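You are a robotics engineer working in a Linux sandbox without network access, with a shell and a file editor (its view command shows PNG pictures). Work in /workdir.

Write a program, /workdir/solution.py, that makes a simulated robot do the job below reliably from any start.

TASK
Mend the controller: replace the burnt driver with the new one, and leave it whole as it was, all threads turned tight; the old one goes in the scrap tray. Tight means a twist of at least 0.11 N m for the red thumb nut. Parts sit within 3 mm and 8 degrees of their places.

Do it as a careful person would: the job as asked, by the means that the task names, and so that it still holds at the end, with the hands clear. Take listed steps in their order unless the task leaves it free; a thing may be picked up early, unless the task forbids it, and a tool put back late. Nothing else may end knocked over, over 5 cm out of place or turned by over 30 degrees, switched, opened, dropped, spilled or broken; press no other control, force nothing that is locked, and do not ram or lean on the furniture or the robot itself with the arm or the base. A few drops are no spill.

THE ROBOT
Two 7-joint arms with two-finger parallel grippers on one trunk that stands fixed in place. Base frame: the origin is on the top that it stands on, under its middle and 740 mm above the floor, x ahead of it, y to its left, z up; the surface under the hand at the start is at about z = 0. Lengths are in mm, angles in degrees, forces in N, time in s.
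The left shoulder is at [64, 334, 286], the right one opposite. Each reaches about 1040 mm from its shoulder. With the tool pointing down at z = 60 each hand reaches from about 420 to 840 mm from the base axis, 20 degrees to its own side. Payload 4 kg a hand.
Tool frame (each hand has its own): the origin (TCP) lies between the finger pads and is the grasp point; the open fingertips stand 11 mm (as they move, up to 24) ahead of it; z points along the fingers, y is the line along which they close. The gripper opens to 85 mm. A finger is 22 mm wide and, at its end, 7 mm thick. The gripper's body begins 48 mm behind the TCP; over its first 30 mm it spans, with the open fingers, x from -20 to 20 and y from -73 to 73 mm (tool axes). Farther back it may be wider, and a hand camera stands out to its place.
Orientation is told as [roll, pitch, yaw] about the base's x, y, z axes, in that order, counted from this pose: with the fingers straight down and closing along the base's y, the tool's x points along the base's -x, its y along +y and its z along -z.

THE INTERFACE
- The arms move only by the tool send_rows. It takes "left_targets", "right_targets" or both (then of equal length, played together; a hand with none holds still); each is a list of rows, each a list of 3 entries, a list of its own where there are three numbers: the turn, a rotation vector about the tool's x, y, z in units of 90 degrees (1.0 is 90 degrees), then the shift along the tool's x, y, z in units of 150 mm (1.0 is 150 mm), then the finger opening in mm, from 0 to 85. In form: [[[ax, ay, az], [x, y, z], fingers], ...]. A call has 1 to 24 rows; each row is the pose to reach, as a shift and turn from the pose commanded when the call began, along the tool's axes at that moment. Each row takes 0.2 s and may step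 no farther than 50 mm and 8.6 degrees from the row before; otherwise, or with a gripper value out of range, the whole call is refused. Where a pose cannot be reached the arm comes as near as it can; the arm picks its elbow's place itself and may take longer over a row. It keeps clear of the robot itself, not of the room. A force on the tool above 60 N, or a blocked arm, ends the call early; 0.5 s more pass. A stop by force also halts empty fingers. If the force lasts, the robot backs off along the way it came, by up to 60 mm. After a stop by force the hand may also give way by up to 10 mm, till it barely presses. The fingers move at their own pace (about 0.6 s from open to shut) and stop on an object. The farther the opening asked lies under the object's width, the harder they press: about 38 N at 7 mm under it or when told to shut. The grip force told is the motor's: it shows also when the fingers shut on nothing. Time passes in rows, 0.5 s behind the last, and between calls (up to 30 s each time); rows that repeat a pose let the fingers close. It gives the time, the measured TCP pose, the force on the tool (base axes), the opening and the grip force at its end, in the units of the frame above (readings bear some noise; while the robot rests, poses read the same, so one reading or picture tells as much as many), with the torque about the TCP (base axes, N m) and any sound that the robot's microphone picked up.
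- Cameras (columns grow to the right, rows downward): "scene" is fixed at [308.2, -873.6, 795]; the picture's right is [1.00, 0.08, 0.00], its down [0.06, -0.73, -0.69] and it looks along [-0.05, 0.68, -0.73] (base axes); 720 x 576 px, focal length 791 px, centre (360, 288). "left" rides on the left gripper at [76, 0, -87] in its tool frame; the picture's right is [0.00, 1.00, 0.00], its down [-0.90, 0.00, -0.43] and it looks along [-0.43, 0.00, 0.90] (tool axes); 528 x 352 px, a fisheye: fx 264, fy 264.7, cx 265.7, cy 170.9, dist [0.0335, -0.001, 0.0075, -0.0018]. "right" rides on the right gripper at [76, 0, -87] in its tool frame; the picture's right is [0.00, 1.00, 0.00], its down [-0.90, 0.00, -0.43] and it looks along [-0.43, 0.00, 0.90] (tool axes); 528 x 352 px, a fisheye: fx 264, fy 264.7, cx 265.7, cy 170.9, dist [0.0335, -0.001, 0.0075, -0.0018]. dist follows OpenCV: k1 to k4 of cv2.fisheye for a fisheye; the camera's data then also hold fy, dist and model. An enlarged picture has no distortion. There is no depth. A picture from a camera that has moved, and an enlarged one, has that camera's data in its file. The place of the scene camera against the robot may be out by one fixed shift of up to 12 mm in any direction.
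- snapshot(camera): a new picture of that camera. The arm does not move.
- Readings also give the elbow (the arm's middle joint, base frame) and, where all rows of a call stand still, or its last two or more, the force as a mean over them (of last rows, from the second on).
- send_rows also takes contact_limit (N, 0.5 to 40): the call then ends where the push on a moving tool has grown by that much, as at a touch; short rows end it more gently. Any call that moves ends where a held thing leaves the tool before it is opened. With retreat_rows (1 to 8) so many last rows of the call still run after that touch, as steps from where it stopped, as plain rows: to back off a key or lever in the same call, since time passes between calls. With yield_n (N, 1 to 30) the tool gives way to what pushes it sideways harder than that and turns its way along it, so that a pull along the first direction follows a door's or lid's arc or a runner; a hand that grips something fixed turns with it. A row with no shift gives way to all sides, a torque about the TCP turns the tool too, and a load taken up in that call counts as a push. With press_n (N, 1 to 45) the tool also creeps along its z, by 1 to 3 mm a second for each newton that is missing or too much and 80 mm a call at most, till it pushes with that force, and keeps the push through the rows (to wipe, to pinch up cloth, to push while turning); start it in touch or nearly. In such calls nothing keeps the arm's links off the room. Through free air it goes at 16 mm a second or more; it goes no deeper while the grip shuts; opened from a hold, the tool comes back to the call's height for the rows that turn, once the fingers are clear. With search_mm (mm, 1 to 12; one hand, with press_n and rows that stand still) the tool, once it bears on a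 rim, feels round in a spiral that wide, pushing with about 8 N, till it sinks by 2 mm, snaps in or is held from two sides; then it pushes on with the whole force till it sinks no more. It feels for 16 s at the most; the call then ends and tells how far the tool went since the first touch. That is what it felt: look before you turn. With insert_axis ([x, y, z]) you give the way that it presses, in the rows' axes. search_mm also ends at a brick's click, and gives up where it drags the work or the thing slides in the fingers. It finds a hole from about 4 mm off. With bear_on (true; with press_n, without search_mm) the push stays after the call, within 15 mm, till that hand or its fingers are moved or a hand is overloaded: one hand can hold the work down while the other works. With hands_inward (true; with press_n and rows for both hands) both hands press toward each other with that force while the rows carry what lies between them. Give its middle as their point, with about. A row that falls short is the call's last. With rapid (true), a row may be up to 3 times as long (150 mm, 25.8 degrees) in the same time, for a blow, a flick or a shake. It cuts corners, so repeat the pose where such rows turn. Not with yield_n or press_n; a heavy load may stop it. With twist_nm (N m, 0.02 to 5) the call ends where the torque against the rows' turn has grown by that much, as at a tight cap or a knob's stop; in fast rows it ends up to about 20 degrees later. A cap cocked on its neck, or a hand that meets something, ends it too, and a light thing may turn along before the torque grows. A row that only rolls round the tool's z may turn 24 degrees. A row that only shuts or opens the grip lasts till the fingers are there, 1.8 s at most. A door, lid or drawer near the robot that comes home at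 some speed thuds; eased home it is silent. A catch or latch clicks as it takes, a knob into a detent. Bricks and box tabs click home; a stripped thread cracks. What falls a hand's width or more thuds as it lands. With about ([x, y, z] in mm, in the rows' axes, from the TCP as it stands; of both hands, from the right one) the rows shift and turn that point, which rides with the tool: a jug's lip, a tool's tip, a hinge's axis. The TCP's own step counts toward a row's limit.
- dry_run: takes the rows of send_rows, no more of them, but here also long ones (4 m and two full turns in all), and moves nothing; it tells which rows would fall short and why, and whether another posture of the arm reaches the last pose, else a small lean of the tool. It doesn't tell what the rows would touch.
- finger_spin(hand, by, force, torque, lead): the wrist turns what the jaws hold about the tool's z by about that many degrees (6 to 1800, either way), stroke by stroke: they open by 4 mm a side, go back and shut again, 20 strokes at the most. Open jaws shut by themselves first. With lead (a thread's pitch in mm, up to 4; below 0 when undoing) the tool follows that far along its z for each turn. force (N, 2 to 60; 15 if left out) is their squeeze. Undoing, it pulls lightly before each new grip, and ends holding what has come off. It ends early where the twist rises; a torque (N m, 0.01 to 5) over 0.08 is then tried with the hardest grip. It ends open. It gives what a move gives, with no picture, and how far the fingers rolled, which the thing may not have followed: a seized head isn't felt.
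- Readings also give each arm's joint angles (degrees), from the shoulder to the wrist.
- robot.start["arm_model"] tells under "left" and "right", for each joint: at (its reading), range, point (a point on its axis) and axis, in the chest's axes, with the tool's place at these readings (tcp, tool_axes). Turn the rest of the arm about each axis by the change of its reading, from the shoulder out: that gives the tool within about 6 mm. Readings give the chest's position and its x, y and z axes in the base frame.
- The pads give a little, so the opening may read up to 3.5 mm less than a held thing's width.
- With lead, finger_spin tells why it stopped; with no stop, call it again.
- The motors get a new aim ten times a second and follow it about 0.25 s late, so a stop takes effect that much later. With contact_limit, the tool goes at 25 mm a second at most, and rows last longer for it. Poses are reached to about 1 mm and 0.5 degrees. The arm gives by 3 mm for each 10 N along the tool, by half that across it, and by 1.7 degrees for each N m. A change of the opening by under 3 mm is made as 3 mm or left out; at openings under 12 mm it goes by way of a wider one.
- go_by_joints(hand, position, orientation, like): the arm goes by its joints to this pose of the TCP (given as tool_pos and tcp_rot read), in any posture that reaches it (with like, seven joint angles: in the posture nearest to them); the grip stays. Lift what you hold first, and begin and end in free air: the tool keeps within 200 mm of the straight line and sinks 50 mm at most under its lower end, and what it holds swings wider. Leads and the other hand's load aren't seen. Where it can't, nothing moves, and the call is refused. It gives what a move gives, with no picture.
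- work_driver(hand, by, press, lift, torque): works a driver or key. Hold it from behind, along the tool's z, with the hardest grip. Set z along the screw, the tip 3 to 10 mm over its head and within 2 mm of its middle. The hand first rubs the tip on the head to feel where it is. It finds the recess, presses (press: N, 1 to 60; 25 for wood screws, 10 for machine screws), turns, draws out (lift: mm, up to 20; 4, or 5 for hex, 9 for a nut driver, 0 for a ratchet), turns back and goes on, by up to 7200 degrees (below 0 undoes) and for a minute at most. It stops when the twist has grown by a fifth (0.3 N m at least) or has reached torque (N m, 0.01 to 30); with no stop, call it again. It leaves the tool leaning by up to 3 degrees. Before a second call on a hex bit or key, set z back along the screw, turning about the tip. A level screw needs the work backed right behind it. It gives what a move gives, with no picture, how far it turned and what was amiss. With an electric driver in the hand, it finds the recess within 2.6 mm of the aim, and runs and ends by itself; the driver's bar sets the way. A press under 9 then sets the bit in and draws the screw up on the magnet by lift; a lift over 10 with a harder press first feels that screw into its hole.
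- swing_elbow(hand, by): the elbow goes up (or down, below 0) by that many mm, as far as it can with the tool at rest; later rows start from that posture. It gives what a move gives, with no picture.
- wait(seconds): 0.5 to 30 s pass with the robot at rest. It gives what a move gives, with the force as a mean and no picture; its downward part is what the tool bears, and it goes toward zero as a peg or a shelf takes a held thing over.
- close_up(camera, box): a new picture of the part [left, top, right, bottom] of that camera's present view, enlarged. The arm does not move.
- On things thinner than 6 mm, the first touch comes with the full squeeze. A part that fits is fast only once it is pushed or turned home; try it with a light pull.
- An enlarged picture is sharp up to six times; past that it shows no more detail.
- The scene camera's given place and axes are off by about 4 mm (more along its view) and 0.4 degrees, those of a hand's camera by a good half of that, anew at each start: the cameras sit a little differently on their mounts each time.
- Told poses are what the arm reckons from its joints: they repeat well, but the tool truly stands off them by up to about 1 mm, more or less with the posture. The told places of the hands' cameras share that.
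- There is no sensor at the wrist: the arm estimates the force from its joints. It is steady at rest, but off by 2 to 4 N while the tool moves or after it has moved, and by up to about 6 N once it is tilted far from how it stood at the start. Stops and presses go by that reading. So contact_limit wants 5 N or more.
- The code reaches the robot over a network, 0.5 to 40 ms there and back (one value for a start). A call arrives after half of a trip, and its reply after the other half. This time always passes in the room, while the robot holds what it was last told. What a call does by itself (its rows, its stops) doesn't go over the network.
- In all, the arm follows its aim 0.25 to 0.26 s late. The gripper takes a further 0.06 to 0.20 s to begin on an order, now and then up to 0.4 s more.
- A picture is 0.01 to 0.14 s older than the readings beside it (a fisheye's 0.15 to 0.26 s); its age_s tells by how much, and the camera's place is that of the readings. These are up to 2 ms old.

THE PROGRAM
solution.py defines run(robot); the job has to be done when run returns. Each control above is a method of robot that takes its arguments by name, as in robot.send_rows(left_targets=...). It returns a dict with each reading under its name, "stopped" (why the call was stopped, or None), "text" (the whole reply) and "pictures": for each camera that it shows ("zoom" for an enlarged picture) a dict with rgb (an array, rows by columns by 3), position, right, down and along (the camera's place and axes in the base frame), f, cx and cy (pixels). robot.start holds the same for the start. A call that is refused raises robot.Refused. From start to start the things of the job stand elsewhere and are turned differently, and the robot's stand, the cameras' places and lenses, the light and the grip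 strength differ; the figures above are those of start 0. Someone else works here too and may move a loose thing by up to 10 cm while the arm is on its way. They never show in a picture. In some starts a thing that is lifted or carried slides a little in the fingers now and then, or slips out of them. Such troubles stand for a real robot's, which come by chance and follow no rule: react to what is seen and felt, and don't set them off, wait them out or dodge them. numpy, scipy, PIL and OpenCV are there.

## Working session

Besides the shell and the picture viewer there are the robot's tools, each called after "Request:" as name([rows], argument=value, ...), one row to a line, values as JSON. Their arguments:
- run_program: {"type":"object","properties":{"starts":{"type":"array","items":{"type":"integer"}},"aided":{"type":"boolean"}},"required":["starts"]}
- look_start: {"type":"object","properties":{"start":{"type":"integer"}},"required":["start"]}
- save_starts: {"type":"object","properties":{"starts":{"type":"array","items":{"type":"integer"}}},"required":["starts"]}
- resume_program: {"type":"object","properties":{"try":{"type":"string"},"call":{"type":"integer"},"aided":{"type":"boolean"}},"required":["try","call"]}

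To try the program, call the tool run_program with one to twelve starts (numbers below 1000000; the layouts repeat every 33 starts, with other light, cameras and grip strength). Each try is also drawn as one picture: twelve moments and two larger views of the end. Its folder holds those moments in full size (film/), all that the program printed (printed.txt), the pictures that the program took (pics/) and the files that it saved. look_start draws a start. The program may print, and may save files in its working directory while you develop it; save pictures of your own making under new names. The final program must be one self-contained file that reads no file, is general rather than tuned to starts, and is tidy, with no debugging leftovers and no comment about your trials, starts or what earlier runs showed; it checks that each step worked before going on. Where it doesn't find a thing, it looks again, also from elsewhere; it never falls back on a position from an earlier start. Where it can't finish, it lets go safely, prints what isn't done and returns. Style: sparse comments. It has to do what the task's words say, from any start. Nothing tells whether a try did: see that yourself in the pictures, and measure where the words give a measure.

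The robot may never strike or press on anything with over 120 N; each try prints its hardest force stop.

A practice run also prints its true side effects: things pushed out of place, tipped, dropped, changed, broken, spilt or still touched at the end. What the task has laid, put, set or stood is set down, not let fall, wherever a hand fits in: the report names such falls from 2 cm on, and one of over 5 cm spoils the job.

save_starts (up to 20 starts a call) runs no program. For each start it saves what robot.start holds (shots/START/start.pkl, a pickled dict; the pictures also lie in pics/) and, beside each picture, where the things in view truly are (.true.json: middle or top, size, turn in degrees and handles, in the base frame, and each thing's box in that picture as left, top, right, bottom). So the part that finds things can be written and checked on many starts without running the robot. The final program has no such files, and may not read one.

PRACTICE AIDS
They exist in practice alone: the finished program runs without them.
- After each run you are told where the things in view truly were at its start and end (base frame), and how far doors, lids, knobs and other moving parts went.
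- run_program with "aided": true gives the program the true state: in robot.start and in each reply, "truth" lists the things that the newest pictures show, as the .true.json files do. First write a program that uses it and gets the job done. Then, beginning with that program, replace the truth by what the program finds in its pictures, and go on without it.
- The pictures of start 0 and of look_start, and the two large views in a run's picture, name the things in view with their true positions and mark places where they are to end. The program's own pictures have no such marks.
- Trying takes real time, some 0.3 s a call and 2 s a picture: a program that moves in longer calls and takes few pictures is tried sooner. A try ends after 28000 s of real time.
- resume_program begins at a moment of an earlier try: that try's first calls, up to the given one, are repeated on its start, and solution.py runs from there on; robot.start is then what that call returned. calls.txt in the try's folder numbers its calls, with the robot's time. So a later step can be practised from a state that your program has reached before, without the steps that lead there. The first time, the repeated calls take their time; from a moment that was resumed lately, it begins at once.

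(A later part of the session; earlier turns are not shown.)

View /tmp/cmp.png

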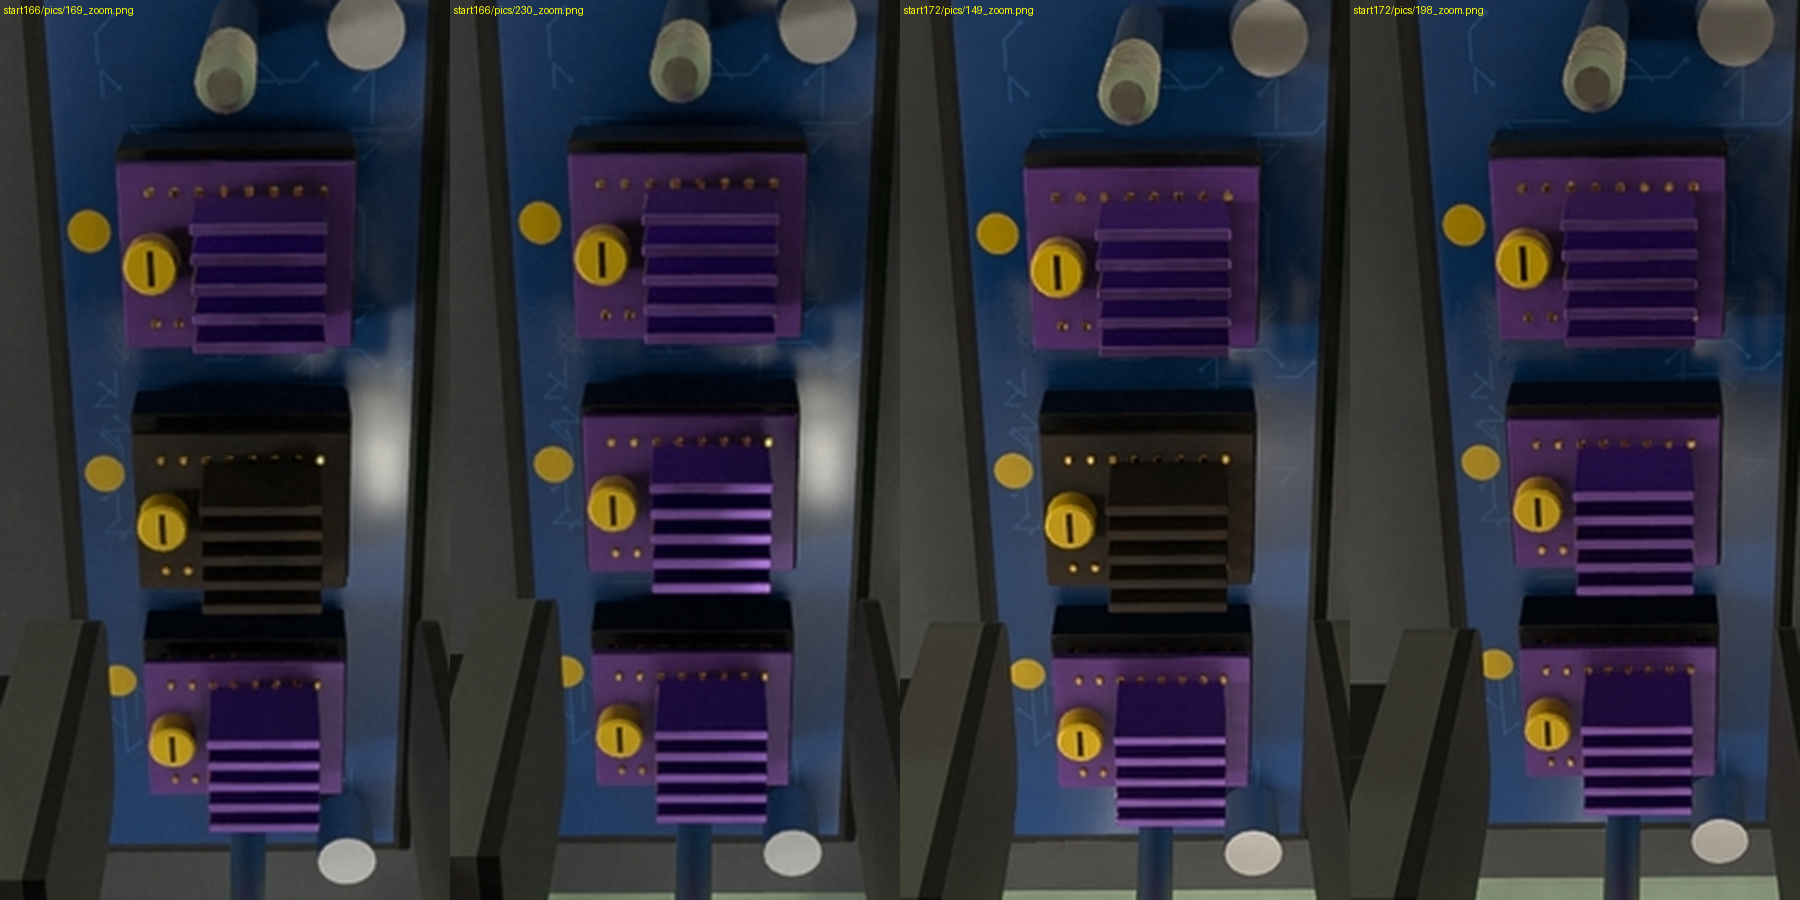

